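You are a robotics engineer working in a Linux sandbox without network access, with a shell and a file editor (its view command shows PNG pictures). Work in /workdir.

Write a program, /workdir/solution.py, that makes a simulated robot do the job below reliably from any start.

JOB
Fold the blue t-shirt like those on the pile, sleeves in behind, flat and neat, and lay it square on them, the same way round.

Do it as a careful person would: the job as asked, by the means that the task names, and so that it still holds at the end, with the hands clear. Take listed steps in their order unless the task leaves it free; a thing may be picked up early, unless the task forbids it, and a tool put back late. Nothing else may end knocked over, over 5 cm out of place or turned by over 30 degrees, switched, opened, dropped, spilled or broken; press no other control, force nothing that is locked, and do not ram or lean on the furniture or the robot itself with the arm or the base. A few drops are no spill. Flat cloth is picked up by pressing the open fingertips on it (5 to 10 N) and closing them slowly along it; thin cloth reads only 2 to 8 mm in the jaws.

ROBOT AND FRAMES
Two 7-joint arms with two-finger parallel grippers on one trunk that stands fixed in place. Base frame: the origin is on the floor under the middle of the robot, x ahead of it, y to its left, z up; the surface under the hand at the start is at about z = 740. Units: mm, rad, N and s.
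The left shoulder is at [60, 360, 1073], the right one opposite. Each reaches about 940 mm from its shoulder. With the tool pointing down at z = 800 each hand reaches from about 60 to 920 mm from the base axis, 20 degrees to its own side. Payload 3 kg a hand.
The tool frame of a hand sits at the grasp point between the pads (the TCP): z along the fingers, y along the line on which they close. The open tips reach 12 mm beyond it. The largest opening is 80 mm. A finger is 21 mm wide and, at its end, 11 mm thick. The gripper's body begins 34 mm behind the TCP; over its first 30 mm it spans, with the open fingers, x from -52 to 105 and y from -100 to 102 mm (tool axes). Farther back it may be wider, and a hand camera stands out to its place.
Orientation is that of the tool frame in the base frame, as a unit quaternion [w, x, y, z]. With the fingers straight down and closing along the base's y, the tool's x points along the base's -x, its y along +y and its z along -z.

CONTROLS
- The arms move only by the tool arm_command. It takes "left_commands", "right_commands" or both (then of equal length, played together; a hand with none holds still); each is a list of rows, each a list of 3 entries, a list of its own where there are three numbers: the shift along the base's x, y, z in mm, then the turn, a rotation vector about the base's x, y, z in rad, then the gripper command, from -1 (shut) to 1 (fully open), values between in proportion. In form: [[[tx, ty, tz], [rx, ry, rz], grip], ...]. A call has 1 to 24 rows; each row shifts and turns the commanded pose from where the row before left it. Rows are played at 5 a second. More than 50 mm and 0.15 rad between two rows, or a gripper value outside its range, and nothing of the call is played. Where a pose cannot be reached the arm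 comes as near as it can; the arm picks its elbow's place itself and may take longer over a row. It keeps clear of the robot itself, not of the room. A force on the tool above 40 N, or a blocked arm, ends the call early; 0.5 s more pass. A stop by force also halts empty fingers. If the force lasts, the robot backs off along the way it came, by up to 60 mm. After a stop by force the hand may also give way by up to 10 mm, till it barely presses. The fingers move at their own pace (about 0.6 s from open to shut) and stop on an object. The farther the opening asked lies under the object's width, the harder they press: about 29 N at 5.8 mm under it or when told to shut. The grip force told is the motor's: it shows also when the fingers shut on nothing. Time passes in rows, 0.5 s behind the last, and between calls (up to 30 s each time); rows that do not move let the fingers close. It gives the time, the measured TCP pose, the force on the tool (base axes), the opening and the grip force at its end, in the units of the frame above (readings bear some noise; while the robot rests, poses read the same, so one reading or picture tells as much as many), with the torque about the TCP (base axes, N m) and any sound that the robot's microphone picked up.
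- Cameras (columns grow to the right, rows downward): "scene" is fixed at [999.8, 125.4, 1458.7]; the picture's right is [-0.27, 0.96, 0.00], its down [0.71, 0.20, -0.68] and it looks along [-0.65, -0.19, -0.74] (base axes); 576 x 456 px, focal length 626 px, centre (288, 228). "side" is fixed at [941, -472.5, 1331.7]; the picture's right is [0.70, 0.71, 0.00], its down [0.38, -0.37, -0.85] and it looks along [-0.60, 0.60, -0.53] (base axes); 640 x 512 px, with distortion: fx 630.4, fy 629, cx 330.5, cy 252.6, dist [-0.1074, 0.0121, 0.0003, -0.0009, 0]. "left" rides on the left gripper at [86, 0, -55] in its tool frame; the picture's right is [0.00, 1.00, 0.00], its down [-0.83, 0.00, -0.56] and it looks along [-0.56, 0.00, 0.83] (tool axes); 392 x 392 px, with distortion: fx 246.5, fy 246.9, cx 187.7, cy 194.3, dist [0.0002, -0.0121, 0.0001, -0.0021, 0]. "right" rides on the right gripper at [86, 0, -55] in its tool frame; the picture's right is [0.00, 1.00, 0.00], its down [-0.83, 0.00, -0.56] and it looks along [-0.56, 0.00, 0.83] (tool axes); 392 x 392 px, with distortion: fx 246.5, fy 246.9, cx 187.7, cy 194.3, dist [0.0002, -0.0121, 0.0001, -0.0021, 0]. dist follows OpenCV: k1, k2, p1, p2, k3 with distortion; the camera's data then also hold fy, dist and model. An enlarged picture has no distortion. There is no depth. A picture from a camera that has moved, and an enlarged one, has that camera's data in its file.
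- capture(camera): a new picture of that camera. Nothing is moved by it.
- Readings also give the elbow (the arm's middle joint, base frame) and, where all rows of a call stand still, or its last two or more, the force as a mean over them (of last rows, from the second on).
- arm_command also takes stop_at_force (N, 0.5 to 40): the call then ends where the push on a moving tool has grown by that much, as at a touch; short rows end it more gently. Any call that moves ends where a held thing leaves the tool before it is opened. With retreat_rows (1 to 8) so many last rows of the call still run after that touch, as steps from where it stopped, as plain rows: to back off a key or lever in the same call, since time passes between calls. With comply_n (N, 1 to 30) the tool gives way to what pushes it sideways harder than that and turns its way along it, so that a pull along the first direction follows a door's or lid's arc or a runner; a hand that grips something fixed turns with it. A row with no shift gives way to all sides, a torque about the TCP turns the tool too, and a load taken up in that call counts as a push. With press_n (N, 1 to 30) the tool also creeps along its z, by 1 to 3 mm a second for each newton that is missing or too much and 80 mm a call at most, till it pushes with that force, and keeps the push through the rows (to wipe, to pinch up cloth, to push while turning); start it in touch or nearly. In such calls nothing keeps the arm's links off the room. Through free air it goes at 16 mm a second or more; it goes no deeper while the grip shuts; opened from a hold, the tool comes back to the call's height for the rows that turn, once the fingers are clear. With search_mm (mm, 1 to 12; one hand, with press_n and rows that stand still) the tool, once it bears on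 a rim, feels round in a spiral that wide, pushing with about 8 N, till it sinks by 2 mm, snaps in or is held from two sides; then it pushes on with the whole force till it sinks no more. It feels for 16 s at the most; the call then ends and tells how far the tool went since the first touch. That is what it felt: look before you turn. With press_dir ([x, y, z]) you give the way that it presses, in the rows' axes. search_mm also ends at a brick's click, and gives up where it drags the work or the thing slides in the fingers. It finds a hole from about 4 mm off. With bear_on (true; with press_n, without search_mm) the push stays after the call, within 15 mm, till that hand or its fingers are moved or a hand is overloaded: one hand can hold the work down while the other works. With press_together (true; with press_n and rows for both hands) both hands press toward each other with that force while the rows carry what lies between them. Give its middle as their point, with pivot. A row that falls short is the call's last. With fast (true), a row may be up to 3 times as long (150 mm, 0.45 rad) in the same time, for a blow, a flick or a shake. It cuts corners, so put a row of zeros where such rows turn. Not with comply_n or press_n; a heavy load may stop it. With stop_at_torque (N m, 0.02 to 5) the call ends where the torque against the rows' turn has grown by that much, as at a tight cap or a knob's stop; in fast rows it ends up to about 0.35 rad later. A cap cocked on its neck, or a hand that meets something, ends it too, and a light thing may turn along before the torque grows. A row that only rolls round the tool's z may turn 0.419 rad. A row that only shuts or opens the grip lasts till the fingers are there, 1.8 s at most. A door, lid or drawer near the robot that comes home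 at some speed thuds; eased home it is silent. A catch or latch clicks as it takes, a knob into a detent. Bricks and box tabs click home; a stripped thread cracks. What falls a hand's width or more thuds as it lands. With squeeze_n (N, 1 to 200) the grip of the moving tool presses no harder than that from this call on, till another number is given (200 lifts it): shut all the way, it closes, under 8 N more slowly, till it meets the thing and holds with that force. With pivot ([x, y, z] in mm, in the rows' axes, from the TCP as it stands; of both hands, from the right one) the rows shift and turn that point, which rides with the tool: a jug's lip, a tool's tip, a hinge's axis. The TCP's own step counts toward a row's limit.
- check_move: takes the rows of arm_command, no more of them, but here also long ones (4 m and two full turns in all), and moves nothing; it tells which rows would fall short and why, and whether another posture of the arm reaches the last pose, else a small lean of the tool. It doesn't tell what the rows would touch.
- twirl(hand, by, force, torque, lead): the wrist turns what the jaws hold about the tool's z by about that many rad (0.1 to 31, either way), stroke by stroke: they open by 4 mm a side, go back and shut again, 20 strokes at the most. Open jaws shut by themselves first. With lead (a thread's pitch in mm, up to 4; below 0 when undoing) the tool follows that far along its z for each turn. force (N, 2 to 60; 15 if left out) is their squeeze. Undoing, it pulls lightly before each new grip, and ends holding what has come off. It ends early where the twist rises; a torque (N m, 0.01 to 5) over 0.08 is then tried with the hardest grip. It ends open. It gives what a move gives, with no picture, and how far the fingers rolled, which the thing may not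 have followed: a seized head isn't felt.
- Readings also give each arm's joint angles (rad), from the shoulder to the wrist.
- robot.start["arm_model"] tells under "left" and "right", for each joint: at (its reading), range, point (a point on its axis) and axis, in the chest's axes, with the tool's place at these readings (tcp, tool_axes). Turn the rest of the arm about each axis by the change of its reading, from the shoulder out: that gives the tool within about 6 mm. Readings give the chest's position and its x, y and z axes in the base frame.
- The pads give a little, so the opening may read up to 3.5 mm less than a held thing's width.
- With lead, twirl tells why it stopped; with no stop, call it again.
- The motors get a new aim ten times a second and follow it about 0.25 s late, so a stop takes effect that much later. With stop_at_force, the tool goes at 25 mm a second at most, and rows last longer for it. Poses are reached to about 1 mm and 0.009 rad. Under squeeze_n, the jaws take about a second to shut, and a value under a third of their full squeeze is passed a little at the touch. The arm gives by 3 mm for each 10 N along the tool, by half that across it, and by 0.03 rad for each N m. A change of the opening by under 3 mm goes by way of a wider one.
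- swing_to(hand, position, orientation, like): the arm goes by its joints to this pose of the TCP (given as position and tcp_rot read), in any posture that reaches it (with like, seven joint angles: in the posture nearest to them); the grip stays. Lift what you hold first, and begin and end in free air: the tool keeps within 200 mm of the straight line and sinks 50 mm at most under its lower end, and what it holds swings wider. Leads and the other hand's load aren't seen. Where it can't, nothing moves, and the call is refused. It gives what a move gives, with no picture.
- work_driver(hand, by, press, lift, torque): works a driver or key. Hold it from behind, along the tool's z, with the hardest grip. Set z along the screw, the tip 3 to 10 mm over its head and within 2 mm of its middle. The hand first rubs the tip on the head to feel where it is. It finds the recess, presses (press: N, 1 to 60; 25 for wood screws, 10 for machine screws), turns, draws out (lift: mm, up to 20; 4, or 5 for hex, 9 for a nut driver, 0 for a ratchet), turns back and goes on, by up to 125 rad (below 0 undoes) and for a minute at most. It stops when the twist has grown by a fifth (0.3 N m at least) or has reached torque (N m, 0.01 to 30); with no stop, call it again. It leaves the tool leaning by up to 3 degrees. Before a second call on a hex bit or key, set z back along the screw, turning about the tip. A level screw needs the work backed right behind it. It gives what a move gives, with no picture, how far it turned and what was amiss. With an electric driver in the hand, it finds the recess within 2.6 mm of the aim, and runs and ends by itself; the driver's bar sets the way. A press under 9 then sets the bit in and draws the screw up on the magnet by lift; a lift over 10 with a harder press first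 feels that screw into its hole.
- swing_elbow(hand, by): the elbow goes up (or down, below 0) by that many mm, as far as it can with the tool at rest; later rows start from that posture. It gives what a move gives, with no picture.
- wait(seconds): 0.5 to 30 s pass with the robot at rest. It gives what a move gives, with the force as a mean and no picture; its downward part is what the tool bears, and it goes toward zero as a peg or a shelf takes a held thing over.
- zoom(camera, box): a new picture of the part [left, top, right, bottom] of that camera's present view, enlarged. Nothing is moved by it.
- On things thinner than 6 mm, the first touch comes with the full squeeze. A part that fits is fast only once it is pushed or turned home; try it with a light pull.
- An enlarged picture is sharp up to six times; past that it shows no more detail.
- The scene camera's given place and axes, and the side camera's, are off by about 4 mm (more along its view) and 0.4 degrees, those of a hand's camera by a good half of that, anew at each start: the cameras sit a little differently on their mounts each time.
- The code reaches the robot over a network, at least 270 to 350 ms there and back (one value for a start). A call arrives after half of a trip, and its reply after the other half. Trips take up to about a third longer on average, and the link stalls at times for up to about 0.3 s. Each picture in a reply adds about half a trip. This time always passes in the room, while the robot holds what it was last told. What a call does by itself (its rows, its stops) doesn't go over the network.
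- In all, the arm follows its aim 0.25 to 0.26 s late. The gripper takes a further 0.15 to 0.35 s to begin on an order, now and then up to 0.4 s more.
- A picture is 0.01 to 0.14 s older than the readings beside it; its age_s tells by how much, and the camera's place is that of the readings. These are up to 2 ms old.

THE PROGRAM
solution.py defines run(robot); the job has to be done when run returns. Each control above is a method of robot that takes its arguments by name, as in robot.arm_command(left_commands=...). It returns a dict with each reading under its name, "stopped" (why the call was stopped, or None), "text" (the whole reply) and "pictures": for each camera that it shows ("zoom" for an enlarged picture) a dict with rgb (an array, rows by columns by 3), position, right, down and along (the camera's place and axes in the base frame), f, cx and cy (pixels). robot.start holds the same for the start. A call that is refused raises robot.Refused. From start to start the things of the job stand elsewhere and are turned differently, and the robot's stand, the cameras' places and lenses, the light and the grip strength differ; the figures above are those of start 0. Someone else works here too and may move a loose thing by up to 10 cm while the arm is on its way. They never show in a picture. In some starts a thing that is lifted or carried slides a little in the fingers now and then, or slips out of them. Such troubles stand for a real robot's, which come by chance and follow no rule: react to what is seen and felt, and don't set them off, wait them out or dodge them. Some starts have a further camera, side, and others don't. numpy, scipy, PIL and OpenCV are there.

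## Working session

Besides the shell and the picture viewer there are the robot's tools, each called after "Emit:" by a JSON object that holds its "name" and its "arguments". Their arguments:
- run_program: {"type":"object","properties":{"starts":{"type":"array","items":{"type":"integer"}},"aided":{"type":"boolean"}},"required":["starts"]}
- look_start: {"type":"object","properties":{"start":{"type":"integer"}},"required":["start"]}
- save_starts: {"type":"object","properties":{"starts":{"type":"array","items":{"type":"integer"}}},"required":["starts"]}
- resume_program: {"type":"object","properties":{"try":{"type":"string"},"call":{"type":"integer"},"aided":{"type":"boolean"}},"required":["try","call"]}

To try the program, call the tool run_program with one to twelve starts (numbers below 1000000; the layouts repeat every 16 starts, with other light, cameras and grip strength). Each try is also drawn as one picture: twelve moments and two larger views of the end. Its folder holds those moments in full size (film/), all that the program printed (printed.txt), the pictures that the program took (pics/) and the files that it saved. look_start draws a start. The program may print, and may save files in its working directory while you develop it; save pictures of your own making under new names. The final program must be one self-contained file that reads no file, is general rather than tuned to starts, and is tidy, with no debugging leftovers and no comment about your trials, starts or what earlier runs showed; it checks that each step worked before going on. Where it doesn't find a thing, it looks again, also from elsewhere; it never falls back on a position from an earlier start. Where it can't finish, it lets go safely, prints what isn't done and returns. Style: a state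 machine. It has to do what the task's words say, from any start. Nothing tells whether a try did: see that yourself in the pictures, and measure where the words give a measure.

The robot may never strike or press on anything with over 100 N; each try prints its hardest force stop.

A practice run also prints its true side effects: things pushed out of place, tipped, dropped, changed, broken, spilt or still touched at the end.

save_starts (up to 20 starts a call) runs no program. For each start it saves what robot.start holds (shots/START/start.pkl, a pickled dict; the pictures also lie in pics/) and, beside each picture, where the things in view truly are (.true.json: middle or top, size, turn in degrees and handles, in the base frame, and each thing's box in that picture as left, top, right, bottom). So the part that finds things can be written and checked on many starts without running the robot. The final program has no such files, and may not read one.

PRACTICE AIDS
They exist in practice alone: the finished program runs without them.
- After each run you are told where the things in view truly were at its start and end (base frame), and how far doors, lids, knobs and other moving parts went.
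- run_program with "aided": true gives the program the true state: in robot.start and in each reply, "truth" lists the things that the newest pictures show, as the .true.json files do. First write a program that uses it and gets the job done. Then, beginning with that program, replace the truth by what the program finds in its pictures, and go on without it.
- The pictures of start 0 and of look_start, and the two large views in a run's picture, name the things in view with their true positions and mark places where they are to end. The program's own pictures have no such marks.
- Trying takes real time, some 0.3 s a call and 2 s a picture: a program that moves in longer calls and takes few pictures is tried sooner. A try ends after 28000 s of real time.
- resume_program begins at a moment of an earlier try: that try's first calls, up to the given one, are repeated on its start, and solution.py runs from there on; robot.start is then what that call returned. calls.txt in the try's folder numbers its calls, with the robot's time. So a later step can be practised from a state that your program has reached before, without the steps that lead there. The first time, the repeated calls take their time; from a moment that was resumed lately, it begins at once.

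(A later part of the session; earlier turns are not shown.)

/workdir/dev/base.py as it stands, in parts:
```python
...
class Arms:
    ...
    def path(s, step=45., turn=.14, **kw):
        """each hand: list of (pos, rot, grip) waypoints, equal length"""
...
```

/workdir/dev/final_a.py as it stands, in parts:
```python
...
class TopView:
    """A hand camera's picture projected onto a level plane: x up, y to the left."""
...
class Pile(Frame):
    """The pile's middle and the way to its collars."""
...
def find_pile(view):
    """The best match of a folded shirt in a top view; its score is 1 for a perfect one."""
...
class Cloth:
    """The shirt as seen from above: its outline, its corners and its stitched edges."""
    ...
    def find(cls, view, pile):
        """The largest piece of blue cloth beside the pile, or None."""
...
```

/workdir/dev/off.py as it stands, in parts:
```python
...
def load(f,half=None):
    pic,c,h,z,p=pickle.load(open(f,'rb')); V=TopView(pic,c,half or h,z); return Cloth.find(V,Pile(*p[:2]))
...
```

View /workdir/runs/028_start59/film.png

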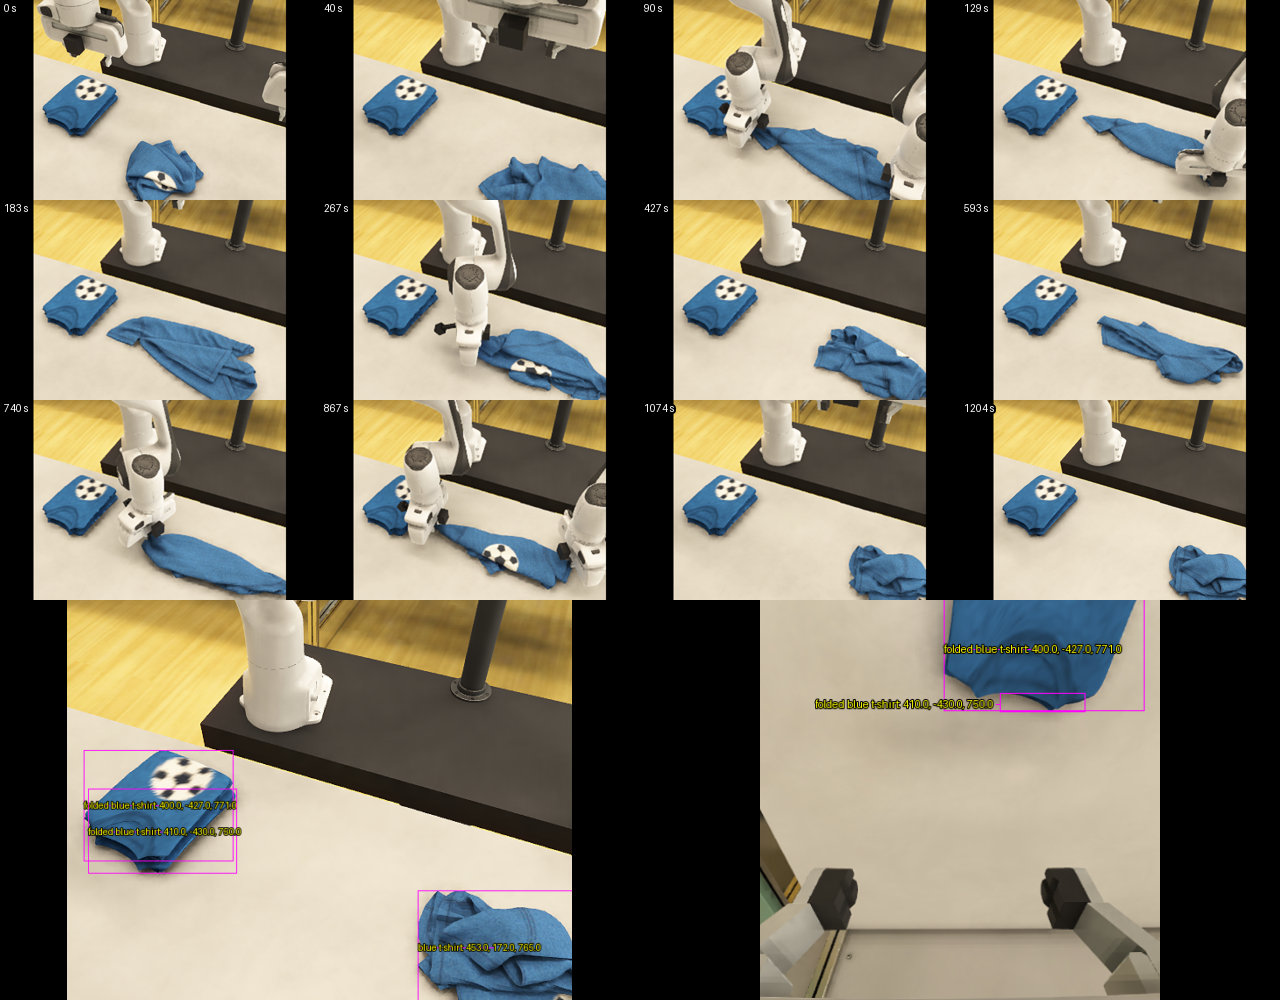

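```bash
cd /workdir; ls runs/028_start59; ls runs/028_start59/pics | wc -l; head -c 3000 runs/028_start59/calls.txt; grep -n "stop" runs/028_start59/calls.txt | head -40 | cut -c1-250
```

```text
calls.txt
film
film.png
pics
printed.txt
solution.py
388
1 1.5 s arm_command
2 1.9 s capture
3 2.3 s capture
4 3.9 s arm_command
5 4.2 s capture
6 4.6 s capture
7 8.8 s arm_command
8 9.1 s capture
9 11.1 s arm_command
10 11.4 s capture
11 13.9 s arm_command
12 14.2 s capture
13 14.7 s zoom
14 17.5 s arm_command
15 20.0 s arm_command
16 21.6 s arm_command
17 27.9 s arm_command
18 30.1 s arm_command
19 34.5 s arm_command
20 37.3 s arm_command
21 40.2 s arm_command
22 40.5 s capture
23 42.7 s arm_command
24 43.0 s capture
25 46.3 s arm_command
26 46.6 s capture
27 50.1 s arm_command
28 50.4 s capture
29 52.5 s arm_command
30 52.8 s capture
31 55.9 s arm_command
32 58.5 s arm_command
33 60.1 s arm_command
34 63.3 s arm_command
35 65.8 s arm_command
36 69.4 s arm_command
37 71.4 s arm_command
38 74.7 s arm_command
39 75.0 s capture
40 76.9 s arm_command
41 77.2 s capture
42 79.8 s arm_command
43 80.2 s capture
44 83.0 s arm_command
45 83.3 s capture
46 83.9 s zoom
47 84.6 s check_move
48 87.8 s arm_command
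49 89.3 s arm_command
50 95.6 s arm_command
51 98.3 s arm_command
52 100.6 s arm_command
53 103.2 s arm_command
54 105.7 s arm_command
55 108.8 s arm_command
56 109.1 s capture
57 111.3 s arm_command
58 111.6 s capture
59 115.0 s arm_command
60 115.2 s capture
61 118.1 s arm_command
62 118.4 s capture
63 118.9 s zoom
64 122.0 s arm_command
65 124.8 s arm_command
66 126.4 s arm_command
67 128.8 s arm_command
68 131.5 s arm_command
69 135.9 s arm_command
70 137.7 s arm_command
71 140.6 s arm_command
72 140.9 s capture
73 143.1 s arm_command
74 143.5 s capture
75 146.9 s arm_command
76 147.2 s capture
77 150.2 s arm_command
78 150.5 s capture
79 153.3 s arm_command
80 153.6 s capture
81 155.7 s arm_command
82 157.7 s arm_command
83 160.1 s arm_command
84 162.5 s arm_command
85 165.0 s arm_command
86 169.0 s arm_command
87 170.8 s arm_command
88 173.9 s arm_command
89 174.2 s capture
90 176.4 s arm_command
91 176.7 s capture
92 180.1 s arm_command
93 180.4 s capture
94 183.2 s arm_command
95 183.6 s capture
96 184.2 s zoom
97 184.8 s check_move
98 187.4 s arm_command
99 189.8 s arm_command
100 196.0 s arm_command
101 198.0 s arm_command
102 200.4 s arm_command
103 203.1 s arm_command
104 204.9 s arm_command
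105 208.1 s arm_command
106 208.4 s capture
107 210.6 s arm_command
108 210.9 s capture
109 214.3 s arm_command
110 214.7 s capture
111 217.5 s arm_command
112 217.8 s capture
113 218.3 s zoom
114 220.6 s arm_command
115 222.7 s arm_command
116 224.3 s arm_command
117 227.2 s arm_command
118 230.6 s arm_command
119 234.9 s arm_command
120 236.9 s arm_command
121 239.8 s arm_command
122 240.1 s capture
123 242.3 s arm_command
124 242.7 s capture
125 245.4 s arm_command
126 245.8 s capture
127 249.2 s arm_command
128 249.6 s capture
129 252.5 s arm_command
130 252.8 s capture
131 255.2 s arm_command
132 258.6 s arm_command
133 260.2 s arm_command
134 266.4 s arm_command
135 269.0 s arm_command
136 272.6 s arm_command
137 274.6 s arm_command
138 277.9 s arm_command
139 278.2 s capture
140 280.5 s arm_command
```

```bash
cd /workdir; ls runs/028_start59/pics | grep png | head -70 | tr '\n' ' '; cat dev/mont.py; cat dev/off.py; python3 dev/mont.py pics/m.jpg 6 260 $(ls runs/028_start59/pics/*.png | head -30)
```

```text
000_left.png 000_right.png 000_scene.png 000_side.png 002_left.png 003_right.png 005_left.png 006_right.png 009_left.png 011_left.png 013_right.png 015_zoom.png 028_left.png 030_left.png 033_right.png 035_left.png 038_left.png 050_left.png 053_left.png 055_right.png 058_right.png 059_zoom.png 073_left.png 075_left.png 078_right.png 080_right.png 081_zoom.png 093_left.png 095_left.png 098_right.png 100_left.png 103_left.png 114_left.png 116_left.png 118_right.png 121_right.png 122_zoom.png 134_left.png 136_left.png 138_right.png 140_right.png 141_zoom.png 152_left.png 154_left.png 156_right.png 159_left.png 161_left.png 171_left.png 173_left.png 176_right.png 178_right.png 179_zoom.png 190_left.png 192_left.png 195_right.png 197_right.png 198_zoom.png 208_left.png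 210_left.png 212_right.png 214_right.png 215_zoom.png 227_left.png 229_left.png 231_right.png 233_right.png 234_zoom.png 244_left.png 246_left.png 248_right.png import sys,cv2,numpy as np,os
out=sys.argv[1]; cols=int(sys.argv[2]); size=int(sys.argv[3]); fs=sys.argv[4:]
ims=[]
for f in fs:
    im=cv2.imread(f); k=size/im.shape[1]
    im=cv2.resize(im,None,fx=k,fy=k,interpolation=cv2.INTER_CUBIC if k>1 else cv2.INTER_AREA)
    cv2.putText(im,os.path.basename(f)[:-4] if len(set(map(os.path.dirname,fs)))==1 else f.split('/')[-2][-12:]+'/'+os.path.basename(f)[:-4],(4,14),0,.5,(0,0,255),1); ims.append(im)
H=max(i.shape[0] for i in ims)
ims=[cv2.copyMakeBorder(i,0,H-i.shape[0],0,max(0,size-i.shape[1]),0)[:,:size] for i in ims]
while len(ims)%cols: ims.append(ims[0]*0)
cv2.imwrite(out,np.vstack([np.hstack(ims[r:r+cols]) for r in range(0,len(ims),cols)]),[cv2.IMWRITE_JPEG_QUALITY,90])
import pickle,glob,time,sys,os
for f in ('a_geom','b_see'): exec(open(f'/workdir/src/{f}.py').read())
np.set_printoptions(precision=1,suppress=True,linewidth=200)
def load(f,half=None):
    pic,c,h,z,p=pickle.load(open(f,'rb')); V=TopView(pic,c,half or h,z); return Cloth.find(V,Pile(*p[:2]))
def sheet(ims,cols,out='/workdir/pics/m.jpg'):
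    ims=list(ims)
    while len(ims)%cols: ims.append(ims[0]*0)
    cv2.imwrite(out,np.vstack([np.hstack(ims[r:r+cols]) for r in range(0,len(ims),cols)]),[cv2.IMWRITE_JPEG_QUALITY,90])
def ip(V,xy): return tuple(int(round(v)) for v in V.px(xy))
```

View /workdir/pics/m.jpg

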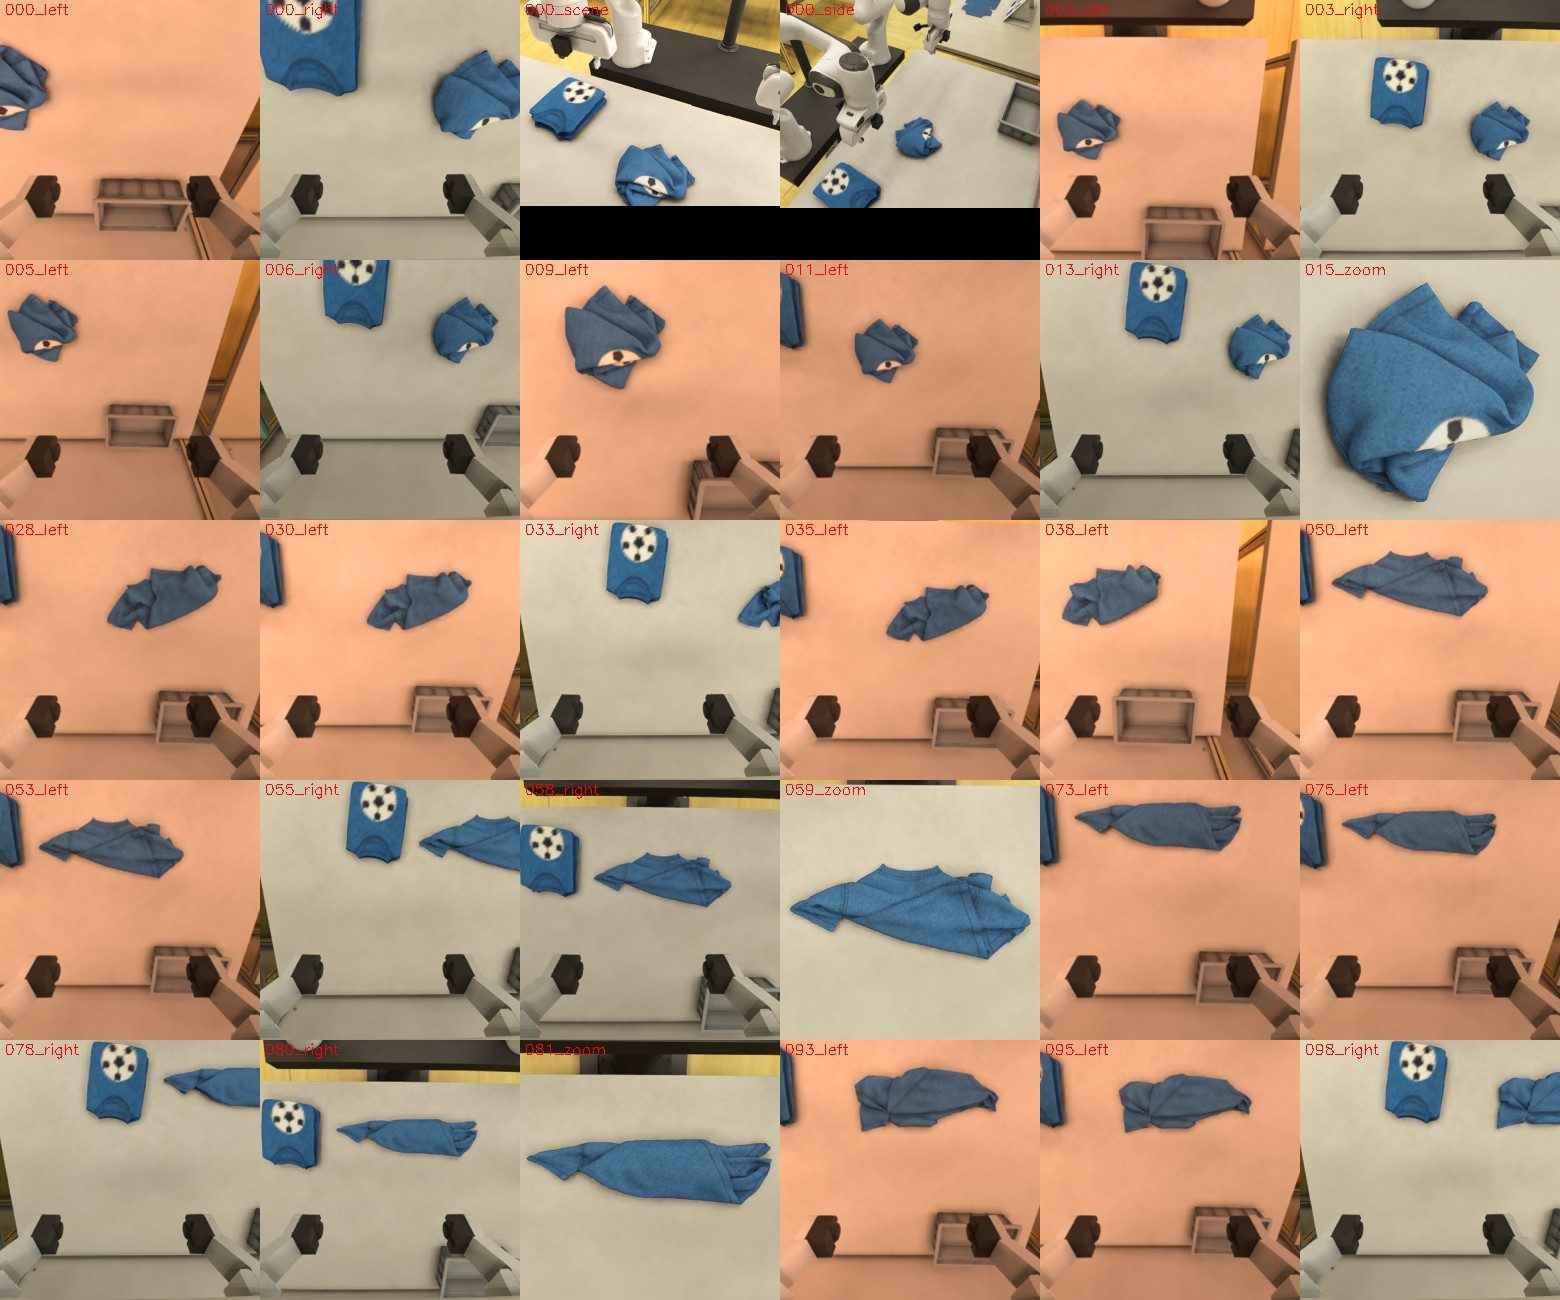

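```bash
cd /workdir; ls shots | tr '\n' ' '; ls runs/028_start54/pics/*.png | wc -l;  python3 dev/mont.py pics/m.jpg 8 200 $(ls runs/028_start54/pics/*.png | head -64)
```

```text
0 1 10 11 12 13 14 15 2 3 4 5 6 7 8 9 94
```

View /workdir/pics/m.jpg

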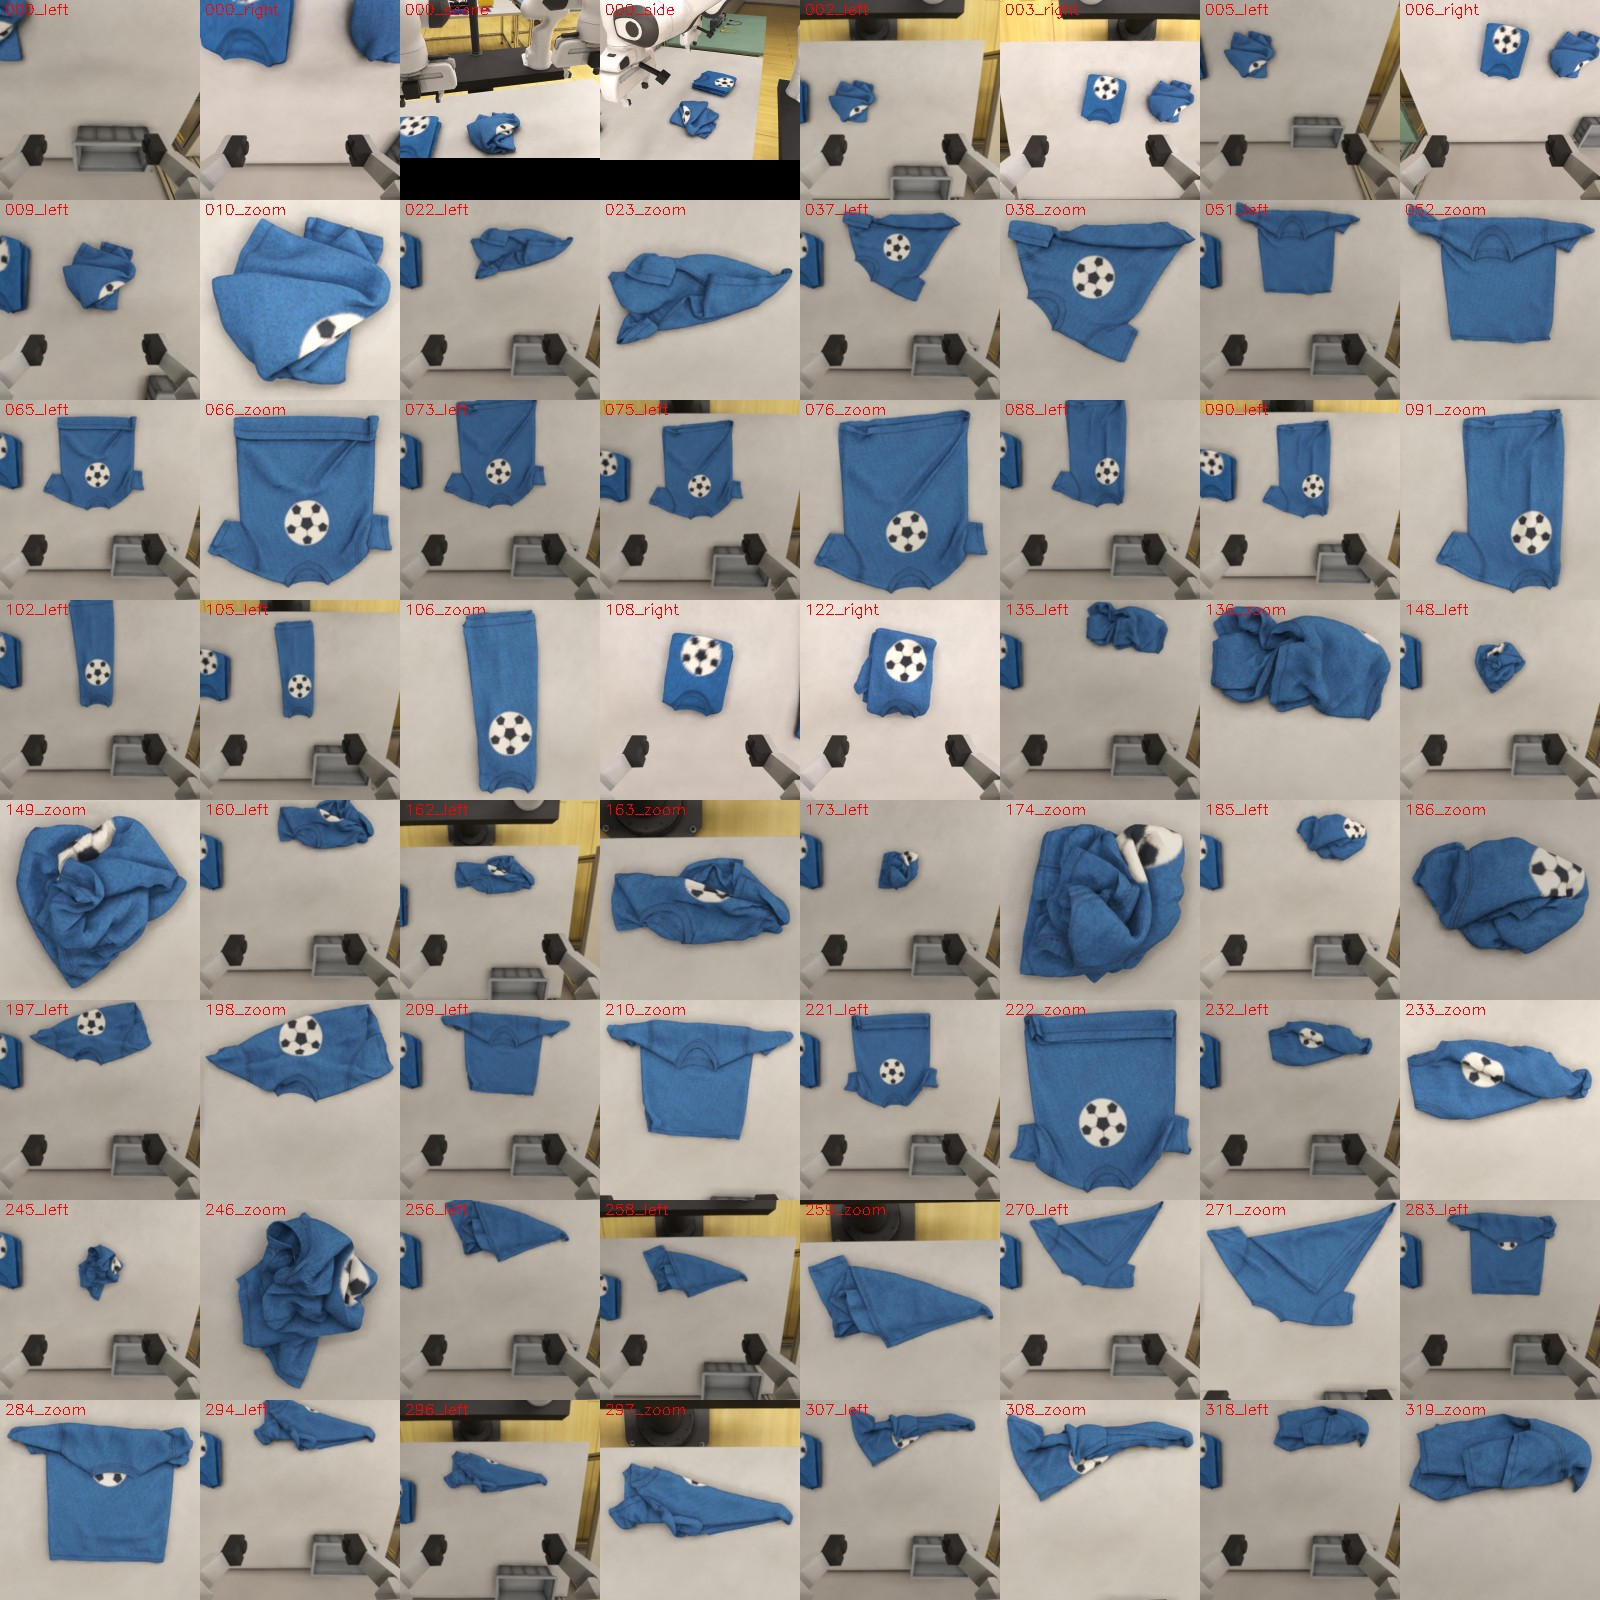

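```bash
cd /workdir; cat runs/028_start48/pics/$(ls runs/028_start48/pics | grep json | tail -1) | head -c 700; echo; for k in 48 49 50 51 52 53 54 55 56 57 58; do echo $k $(ls runs/028_start$k/pics | grep png | tail -8 | tr '\n' ' '); done; ls runs/028_start48/film
```

```text
{"position": [625.8, -415.1, 1139.9], "right": [-0.0037, 1.0, 0.0008], "down": [0.9764, 0.0034, 0.2161], "along": [0.2161, 0.0016, -0.9764], "f": 246.5, "cx": 187.7, "cy": 194.3, "fy": 246.9, "dist": [0.0002, -0.0121, 0.0001, -0.0021, 0], "model": "radial", "age_s": 0.031}
48 097_left.png 098_zoom.png 101_right.png 110_right.png 120_right.png 133_right.png 144_right.png 153_right.png
49 088_left.png 089_zoom.png 102_left.png 103_zoom.png 105_right.png 115_right.png 128_right.png 138_right.png
50 106_zoom.png 117_left.png 119_left.png 120_zoom.png 123_right.png 132_right.png 145_right.png 155_right.png
51 101_left.png 104_left.png 105_zoom.png 116_left.png 118_left.png 119_zoom.png 121_right.png 134_right.png
52 095_zoom.png 106_left.png 107_zoom.png 110_right.png 119_right.png 132_right.png 142_right.png 151_right.png
53 116_left.png 117_zoom.png 129_left.png 130_zoom.png 141_left.png 142_zoom.png 144_right.png 157_right.png
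54 437_left.png 439_left.png 440_zoom.png 449_left.png 451_left.png 452_zoom.png 454_right.png 466_right.png
55 122_zoom.png 135_left.png 138_left.png 139_zoom.png 141_right.png 150_right.png 163_right.png 172_right.png
56 104_zoom.png 115_left.png 118_left.png 119_zoom.png 121_right.png 131_right.png 144_right.png 153_right.png
57 102_left.png 105_left.png 106_zoom.png 108_right.png 118_right.png 131_right.png 140_right.png 149_right.png
58 087_left.png 088_zoom.png 101_left.png 102_zoom.png 104_right.png 114_right.png 127_right.png 136_right.png
00_0s.png
01_21s.png
02_32s.png
03_57s.png
04_77s.png
05_97s.png
06_112s.png
07_137s.png
08_165s.png
09_195s.png
10_218s.png
11_256s.png
```

```bash
cd /workdir; cat > dev/raw.py <<'E'
import json,glob,sys,os
for f in ('a_geom','b_see'): exec(open(f'/workdir/src/{f}.py').read())
np.set_printoptions(precision=2,suppress=True,linewidth=200)
def rawpic(f):
    d=json.load(open(f[:-4]+'.json')); p={k:(np.array(v) if isinstance(v,list) else v) for k,v in d.items()}
    p['rgb']=cv2.imread(f)[:,:,::-1].copy(); return p
def sheet(ims,cols,out='/workdir/pics/m.jpg'):
    ims=list(ims)
    while len(ims)%cols: ims.append(ims[0]*0)
    cv2.imwrite(out,np.vstack([np.hstack(ims[r:r+cols]) for r in range(0,len(ims),cols)]),[cv2.IMWRITE_JPEG_QUALITY,90])
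E
python3 - <<'E'
exec(open('/workdir/dev/raw.py').read())
import itertools
rows=[]
fs=sorted(glob.glob('/workdir/runs/*/pics/000_left.png')+glob.glob('/workdir/shots/*/pics/000_left.png'))
seen=set()
for f in fs:
    d=os.path.dirname(f); k=d.split('/')[-2].split('start')[-1]
    if k in seen: continue
    seen.add(k)
    out=[]
    for h in ('left','right'):
        gs=sorted(glob.glob(d+f'/0[0-9][0-9]_{h}.png'))[:6]
        T=[];C=[]
        for g in gs:
            im=cv2.GaussianBlur(cv2.imread(g).astype('f'),(0,0),.8)+4
            b=np.log(im[...,0]/im[...,2]); t=np.median(b[:250]); m=b>t+.5
            m=ndi.binary_erosion(m,iterations=3)
            if m.sum()>500: T.append(t); C.append(np.percentile(b[m],[2,50]))
        if T: out.append(f"{h} table {np.median(T):5.2f} (max {max(T):5.2f} min {min(T):5.2f}) cloth {np.median(C,0)} diff {np.median(C,0)[1]-np.median(T):.2f}")
    print(k,*out)
E
```

```text
21 left table -0.17 (max -0.16 min -0.17) cloth [0.72 0.76] diff 0.93 right table -0.24 (max -0.23 min -0.24) cloth [0.67 0.87] diff 1.10
22 left table -0.18 (max -0.18 min -0.19) cloth [0.73 0.78] diff 0.96 right table -0.13 (max -0.13 min -0.13) cloth [0.78 0.9 ] diff 1.02
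24 left table -0.17 (max -0.17 min -0.18) cloth [0.73 0.77] diff 0.95 right table -0.16 (max -0.16 min -0.16) cloth [0.75 0.81] diff 0.97
25 left table -0.11 (max -0.11 min -0.12) cloth [0.78 0.83] diff 0.94 right table -0.11 (max -0.11 min -0.11) cloth [0.78 0.91] diff 1.02
26 left table -0.18 (max -0.18 min -0.18) cloth [0.69 0.75] diff 0.93 right table -0.19 (max -0.19 min -0.20) cloth [0.71 0.89] diff 1.08
27 left table -0.13 (max -0.13 min -0.13) cloth [0.78 0.84] diff 0.97 right table -0.21 (max -0.20 min -0.21) cloth [0.7  0.81] diff 1.02
29 left table -0.16 (max -0.16 min -0.39) cloth [0.73 0.78] diff 0.95 right table -0.16 (max -0.16 min -0.20) cloth [0.75 0.97] diff 1.13
30 left table -0.18 (max -0.18 min -0.18) cloth [0.72 0.76] diff 0.94 right table -0.14 (max -0.13 min -0.14) cloth [0.78 0.89] diff 1.02
33 left table -0.18 (max -0.18 min -0.19) cloth [0.74 0.78] diff 0.96 right table -0.23 (max -0.23 min -0.23) cloth [0.67 0.88] diff 1.11
35 left table -0.18 (max -0.18 min -0.18) cloth [0.72 0.78] diff 0.96 right table -0.18 (max -0.18 min -0.19) cloth [0.73 0.85] diff 1.04
36 left table -0.16 (max -0.16 min -0.16) cloth [0.74 0.79] diff 0.95 right table -0.26 (max -0.26 min -0.26) cloth [0.65 0.7 ] diff 0.96
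37 left table -0.16 (max -0.16 min -0.17) cloth [0.72 0.77] diff 0.93 right table -0.15 (max -0.15 min -0.15) cloth [0.75 0.95] diff 1.10
38 left table -0.12 (max -0.12 min -0.13) cloth [0.77 0.83] diff 0.95 right table -0.02 (max -0.02 min -0.03) cloth [0.88 0.98] diff 1.00
39 left table -0.17 (max -0.17 min -0.17) cloth [0.74 0.79] diff 0.96 right table -0.17 (max -0.17 min -0.17) cloth [0.74 0.95] diff 1.12
44 left table -0.16 (max -0.16 min -0.20) cloth [0.71 0.76] diff 0.92 right table -0.15 (max -0.14 min -0.15) cloth [0.74 0.82] diff 0.97
47 left table -0.19 (max -0.18 min -0.19) cloth [0.71 0.77] diff 0.96 right table -0.25 (max -0.25 min -0.26) cloth [0.65 0.88] diff 1.14
3 right table -0.15 (max -0.15 min -0.15) cloth [0.75 0.83] diff 0.98
48 left table -0.22 (max -0.21 min -0.47) cloth [0.62 0.68] diff 0.90 right table -0.19 (max -0.19 min -0.27) cloth [0.67 0.79] diff 0.98
49 left table -0.11 (max -0.11 min -0.12) cloth [0.77 0.82] diff 0.93 right table -0.12 (max -0.12 min -0.13) cloth [0.77 0.95] diff 1.08
50 left table -0.22 (max -0.22 min -0.24) cloth [0.68 0.71] diff 0.94 right table -0.21 (max -0.21 min -0.22) cloth [0.69 0.78] diff 0.99
51 left table -0.14 (max -0.14 min -0.15) cloth [0.73 0.79] diff 0.94 right table -0.11 (max -0.10 min -0.11) cloth [0.78 0.93] diff 1.04
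52 left table -0.23 (max -0.23 min -0.23) cloth [0.65 0.7 ] diff 0.93 right table -0.17 (max -0.17 min -0.17) cloth [0.74 0.82] diff 0.99
53 left table -0.23 (max -0.22 min -0.23) cloth [0.68 0.72] diff 0.95 right table -0.25 (max -0.25 min -0.26) cloth [0.64 0.85] diff 1.11
54 left table -0.11 (max -0.11 min -0.12) cloth [0.78 0.84] diff 0.95 right table -0.10 (max -0.10 min -0.10) cloth [0.79 0.89] diff 1.00
55 left table -0.11 (max -0.11 min -0.12) cloth [0.79 0.85] diff 0.96 right table -0.11 (max -0.10 min -0.11) cloth [0.8  1.05] diff 1.16
56 left table -0.23 (max -0.23 min -0.24) cloth [0.67 0.72] diff 0.95 right table -0.22 (max -0.21 min -0.22) cloth [0.69 0.75] diff 0.96
57 left table -0.15 (max -0.15 min -0.15) cloth [0.75 0.81] diff 0.96 right table -0.19 (max -0.18 min -0.19) cloth [0.74 0.83] diff 1.01
58 left table -0.26 (max -0.25 min -0.26) cloth [0.64 0.7 ] diff 0.96 right table -0.17 (max -0.16 min -0.17) cloth [0.73 0.88] diff 1.05
59 left table -0.60 (max -0.59 min -0.60) cloth [0.27 0.31] diff 0.91 right table -0.21 (max -0.20 min -0.21) cloth [0.67 0.9 ] diff 1.11
0 left table -0.20 (max -0.20 min -0.20) cloth [0.71 0.75] diff 0.95 right table -0.20 (max -0.20 min -0.20) cloth [0.71 0.79] diff 0.99
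1 left table -0.14 (max -0.14 min -0.14) cloth [0.76 0.81] diff 0.95 right table -0.12 (max -0.12 min -0.12) cloth [0.79 1.  ] diff 1.13
10 right table -0.06 (max -0.06 min -0.06) cloth [0.86 1.02] diff 1.07
11 left table -0.08 (max -0.08 min -0.08) cloth [0.86 0.93] diff 1.00 right table -0.09 (max -0.09 min -0.09) cloth [0.85 1.05] diff 1.15
12 left table -0.15 (max -0.15 min -0.15) cloth [0.77 0.81] diff 0.96 right table -0.15 (max -0.15 min -0.15) cloth [0.78 0.83] diff 0.98
13 left table -0.15 (max -0.15 min -0.15) cloth [0.73 0.79] diff 0.95 right table -0.24 (max -0.24 min -0.24) cloth [0.62 0.71] diff 0.95
14 left table -0.07 (max -0.07 min -0.07) cloth [0.85 0.92] diff 0.99 right table -0.17 (max -0.17 min -0.17) cloth [0.76 0.99] diff 1.16
15 left table -0.23 (max -0.23 min -0.23) cloth [0.62 0.67] diff 0.90 right table -0.21 (max -0.21 min -0.21) cloth [0.65 0.9 ] diff 1.10
2 left table -0.18 (max -0.18 min -0.18) cloth [0.74 0.78] diff 0.96 right table -0.16 (max -0.16 min -0.16) cloth [0.75 0.99] diff 1.14
4 left table -0.18 (max -0.18 min -0.18) cloth [0.73 0.79] diff 0.97 right table -0.10 (max -0.10 min -0.10) cloth [0.83 0.99] diff 1.09
5 left table -0.12 (max -0.12 min -0.12) cloth [0.81 0.86] diff 0.98 right table -0.19 (max -0.19 min -0.19) cloth [0.71 0.83] diff 1.02
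6 left table -0.07 (max -0.07 min -0.07) cloth [0.83 0.89] diff 0.96 right table -0.07 (max -0.07 min -0.07) cloth [0.84 1.09] diff 1.16
7 left table -0.11 (max -0.11 min -0.11) cloth [0.81 0.86] diff 0.97 right table -0.16 (max -0.16 min -0.16) cloth [0.74 0.8 ] diff 0.96
8 left table -0.15 (max -0.15 min -0.15) cloth [0.75 0.79] diff 0.94 right table -0.13 (max -0.13 min -0.13) cloth [0.76 0.84] diff 0.97
9 left table -0.06 (max -0.06 min -0.06) cloth [0.85 0.9 ] diff 0.97 right table -0.04 (max -0.04 min -0.04) cloth [0.9  1.14] diff 1.19
```

Emit:
{"name": "save_starts", "arguments": {"starts": [1000,1001,1002,1003,1004,1005,1006,1007,1008,1009,1010,1011,1012,1013,1014,1015,1016,1017,1018,1019]}}

```text
shots/1000: start.pkl, pics/000_scene.true.json, pics/000_right.true.json, pics/000_left.true.json, pics/000_side.true.json
shots/1001: start.pkl, pics/000_scene.true.json, pics/000_right.true.json, pics/000_left.true.json, pics/000_side.true.json
shots/1002: start.pkl, pics/000_scene.true.json, pics/000_right.true.json, pics/000_left.true.json, pics/000_side.true.json
shots/1003: start.pkl, pics/000_scene.true.json, pics/000_right.true.json, pics/000_left.true.json, pics/000_side.true.json
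shots/1004: start.pkl, pics/000_scene.true.json, pics/000_right.true.json, pics/000_left.true.json, pics/000_side.true.json
shots/1005: start.pkl, pics/000_scene.true.json, pics/000_right.true.json, pics/000_left.true.json, pics/000_side.true.json
shots/1006: start.pkl, pics/000_scene.true.json, pics/000_right.true.json, pics/000_left.true.json, pics/000_side.true.json
shots/1007: start.pkl, pics/000_scene.true.json, pics/000_right.true.json, pics/000_left.true.json, pics/000_side.true.json
shots/1008: start.pkl, pics/000_scene.true.json, pics/000_right.true.json, pics/000_left.true.json, pics/000_side.true.json
shots/1009: start.pkl, pics/000_scene.true.json, pics/000_right.true.json, pics/000_left.true.json, pics/000_side.true.json
shots/1010: start.pkl, pics/000_scene.true.json, pics/000_right.true.json, pics/000_left.true.json, pics/000_side.true.json
shots/1011: start.pkl, pics/000_scene.true.json, pics/000_right.true.json, pics/000_left.true.json, pics/000_side.true.json
shots/1012: start.pkl, pics/000_scene.true.json, pics/000_right.true.json, pics/000_left.true.json, pics/000_side.true.json
shots/1013: start.pkl, pics/000_scene.true.json, pics/000_right.true.json, pics/000_left.true.json, pics/000_side.true.json
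shots/1014: start.pkl, pics/000_scene.true.json, pics/000_right.true.json, pics/000_left.true.json, pics/000_side.true.json
shots/1015: start.pkl, pics/000_scene.true.json, pics/000_right.true.json, pics/000_left.true.json, pics/000_side.true.json
shots/1016: start.pkl, pics/000_scene.true.json, pics/000_right.true.json, pics/000_left.true.json, pics/000_side.true.json
shots/1017: start.pkl, pics/000_scene.true.json, pics/000_right.true.json, pics/000_left.true.json, pics/000_side.true.json
shots/1018: start.pkl, pics/000_scene.true.json, pics/000_right.true.json, pics/000_left.true.json, pics/000_side.true.json
shots/1019: start.pkl, pics/000_scene.true.json, pics/000_right.true.json, pics/000_left.true.json, pics/000_side.true.json
```

```bash
cd /workdir; python3 - <<'E'
exec(open('/workdir/dev/raw.py').read())
ims=[]
for k in range(48,59):
    f=sorted(glob.glob(f'runs/028_start{k}/pics/*_right.png'))[-1]; p=rawpic(f)
    V=TopView(p,p['position'][:2]+[10,0],300,794,1.); P=find_pile(V)
    V=TopView(p,P.origin,170,794,.85); im=V.rgb[:,:,::-1].copy(); cv2.putText(im,f'{k} s={P.score:.2f} {P.yaw:.0f}',(5,20),0,.7,(0,0,255),2); ims.append(im)
sheet(ims,4)
E
```

```text
(no output)
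```

View /workdir/pics/m.jpg

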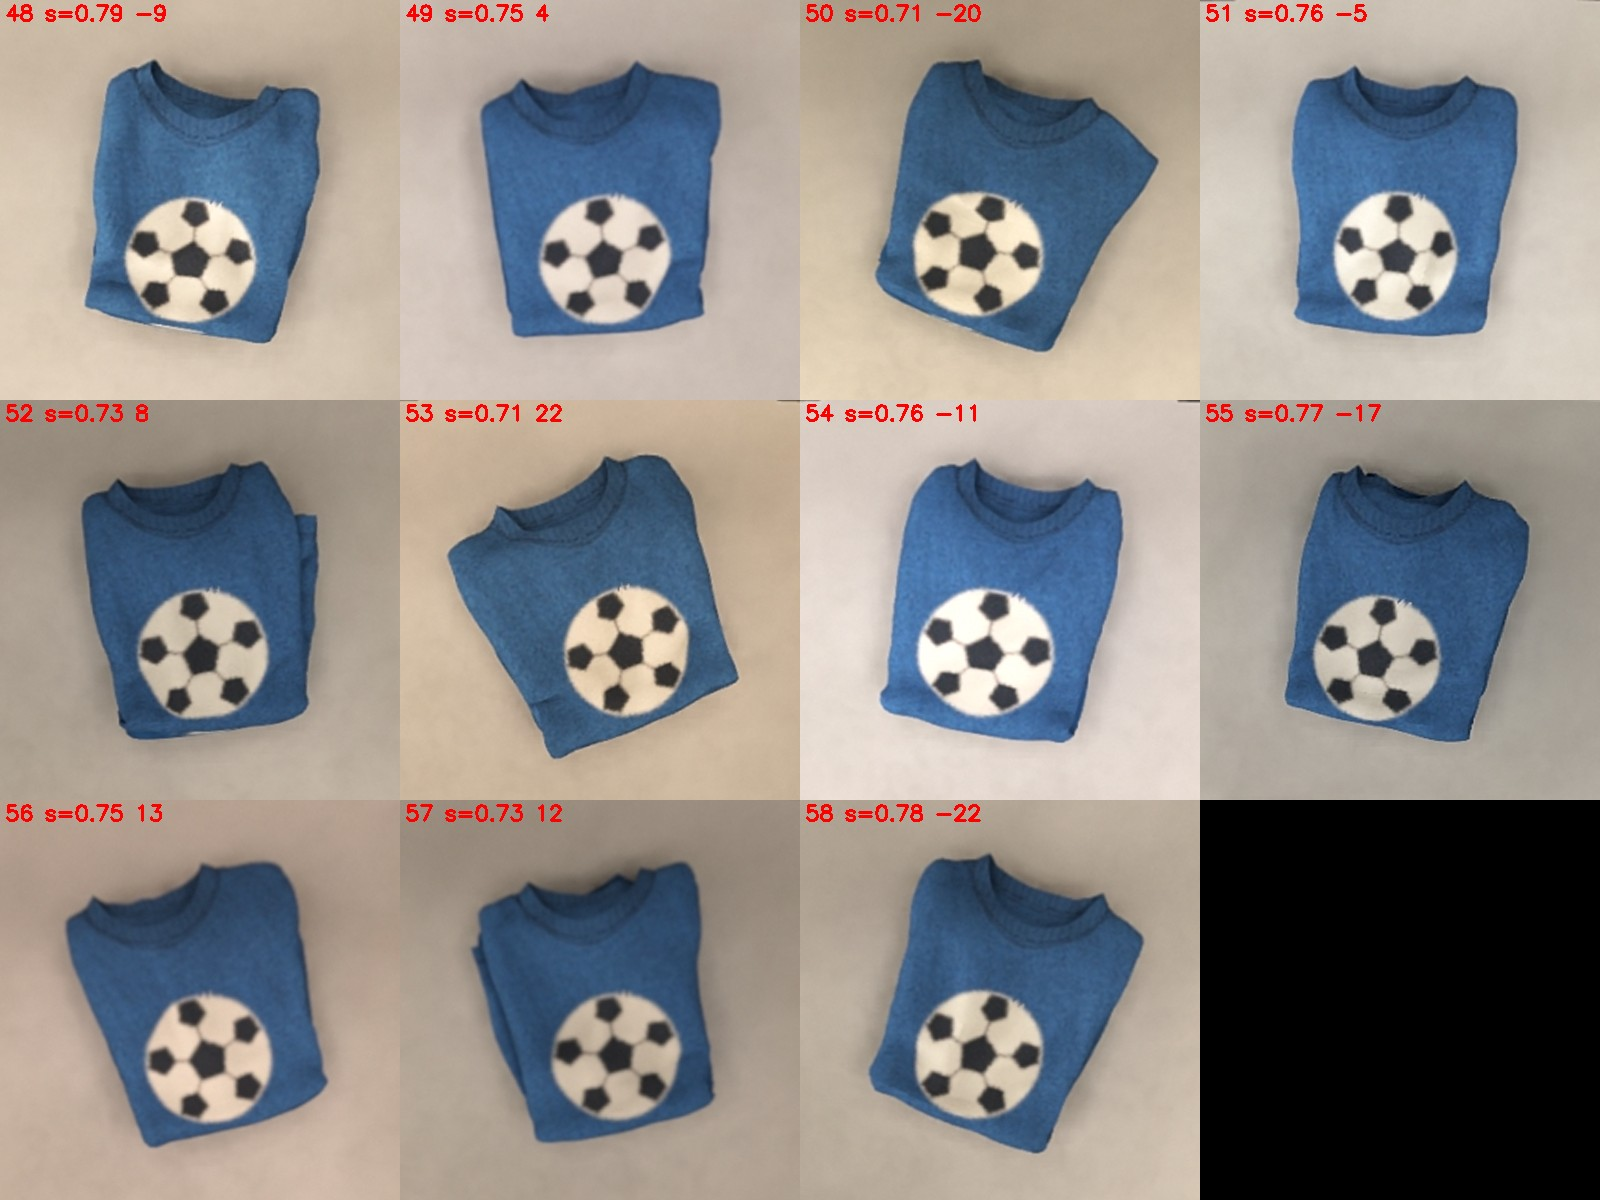

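```bash
cd /workdir; python3 - <<'E'
exec(open('/workdir/dev/raw.py').read())
ims=[]
for k in range(1000,1020):
    for h in ('left','right','scene','side'):
        f=f'shots/{k}/pics/000_{h}.png'
        im=cv2.imread(f); im=cv2.resize(im,(160,150),interpolation=cv2.INTER_AREA); cv2.putText(im,f'{k}{h}',(3,12),0,.4,(0,0,255),1); ims.append(im)
sheet(ims,8)
E
```

```text
(no output)
```

View /workdir/pics/m.jpg

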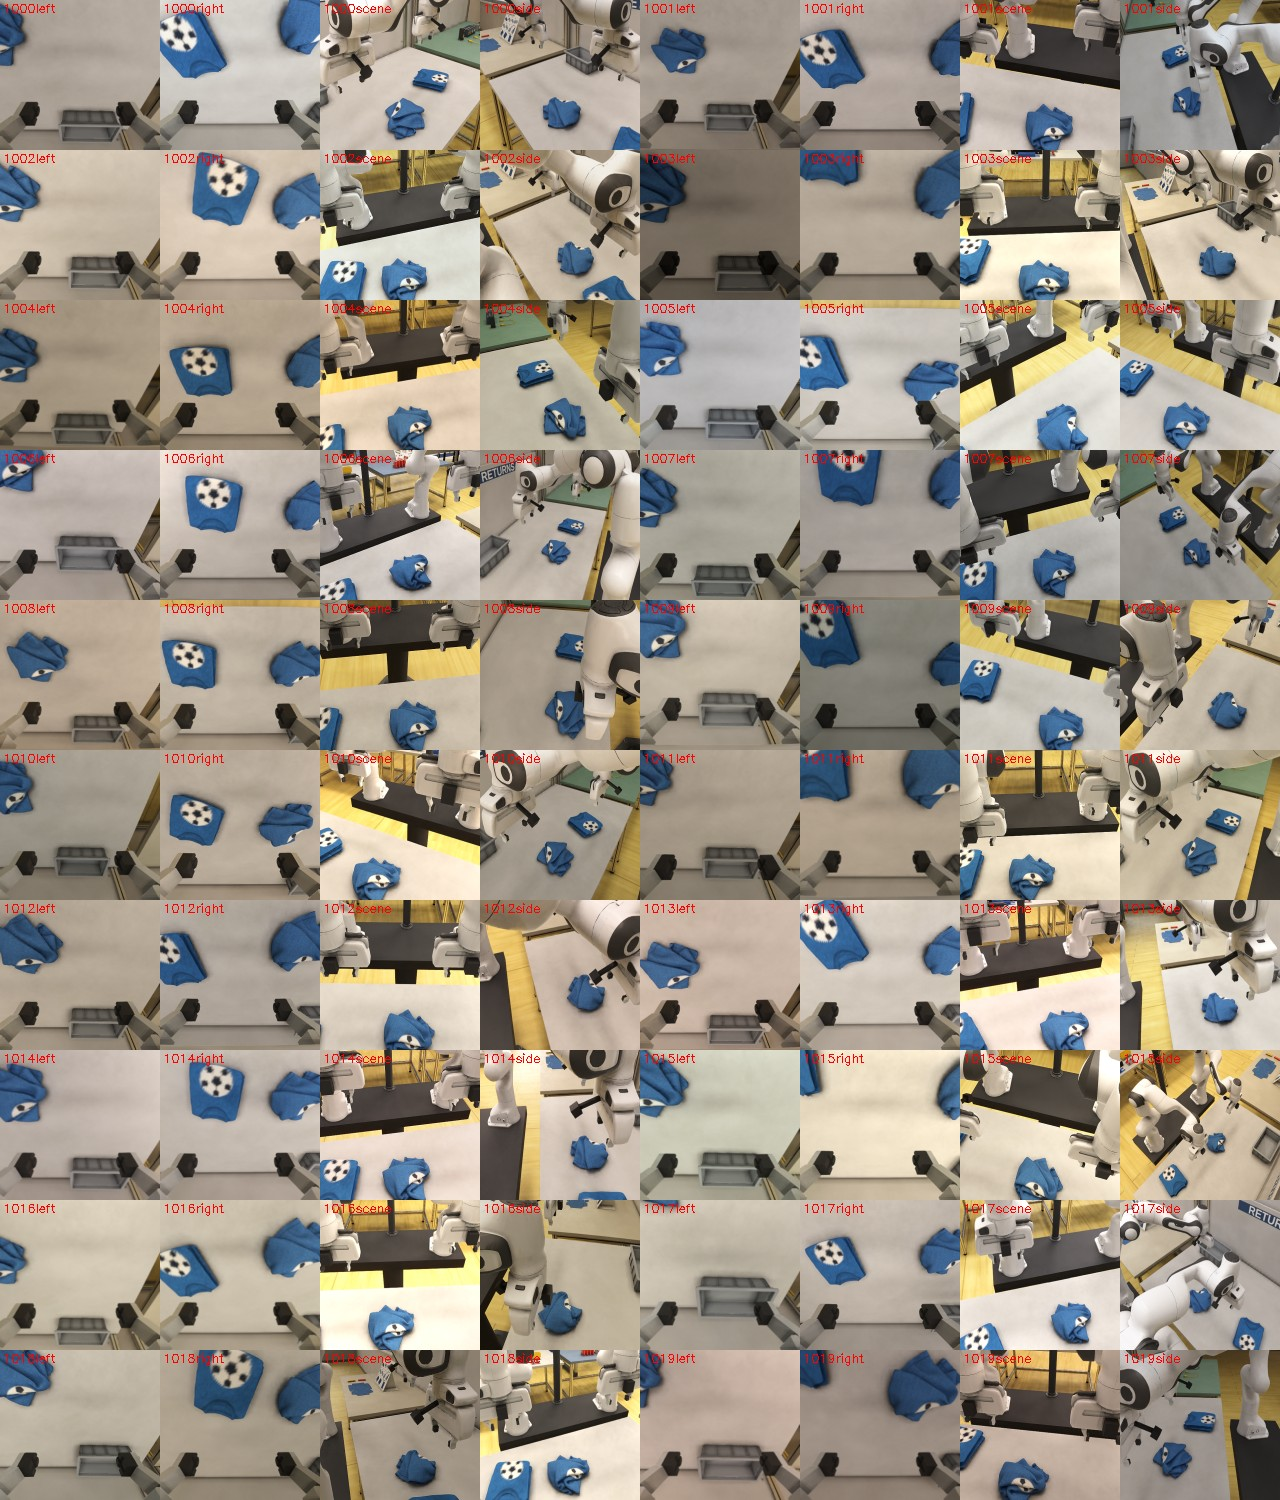

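```bash
cd /workdir; python3 - <<'E'
exec(open('/workdir/dev/raw.py').read())
ims=[]
for k in range(48,59):
    fs=sorted(glob.glob(f'runs/028_start{k}/pics/*_zoom.png'))[-3:]
    col=[]
    p=rawpic(fs[-1]); c=p['position']+p['along']*(746-p['position'][2])/p['along'][2]
    V=TopView(p,c,500,746,2.); C=Cloth.find(V,Pile([0,-900],[1,0])); c=C.middle
    for f in fs:
        V=TopView(rawpic(f),c,260,746,1.6); im=V.rgb[:,:,::-1].copy(); cv2.putText(im,f'{k} {os.path.basename(f)[:3]}',(5,20),0,.7,(0,0,255),2); col.append(im)
    col[1]=col[1][:,30:-30]; col[2]=col[2][:,70:-70]
    ims.append(np.hstack(col))
sheet(ims,2)
E
```

```text
(no output)
```

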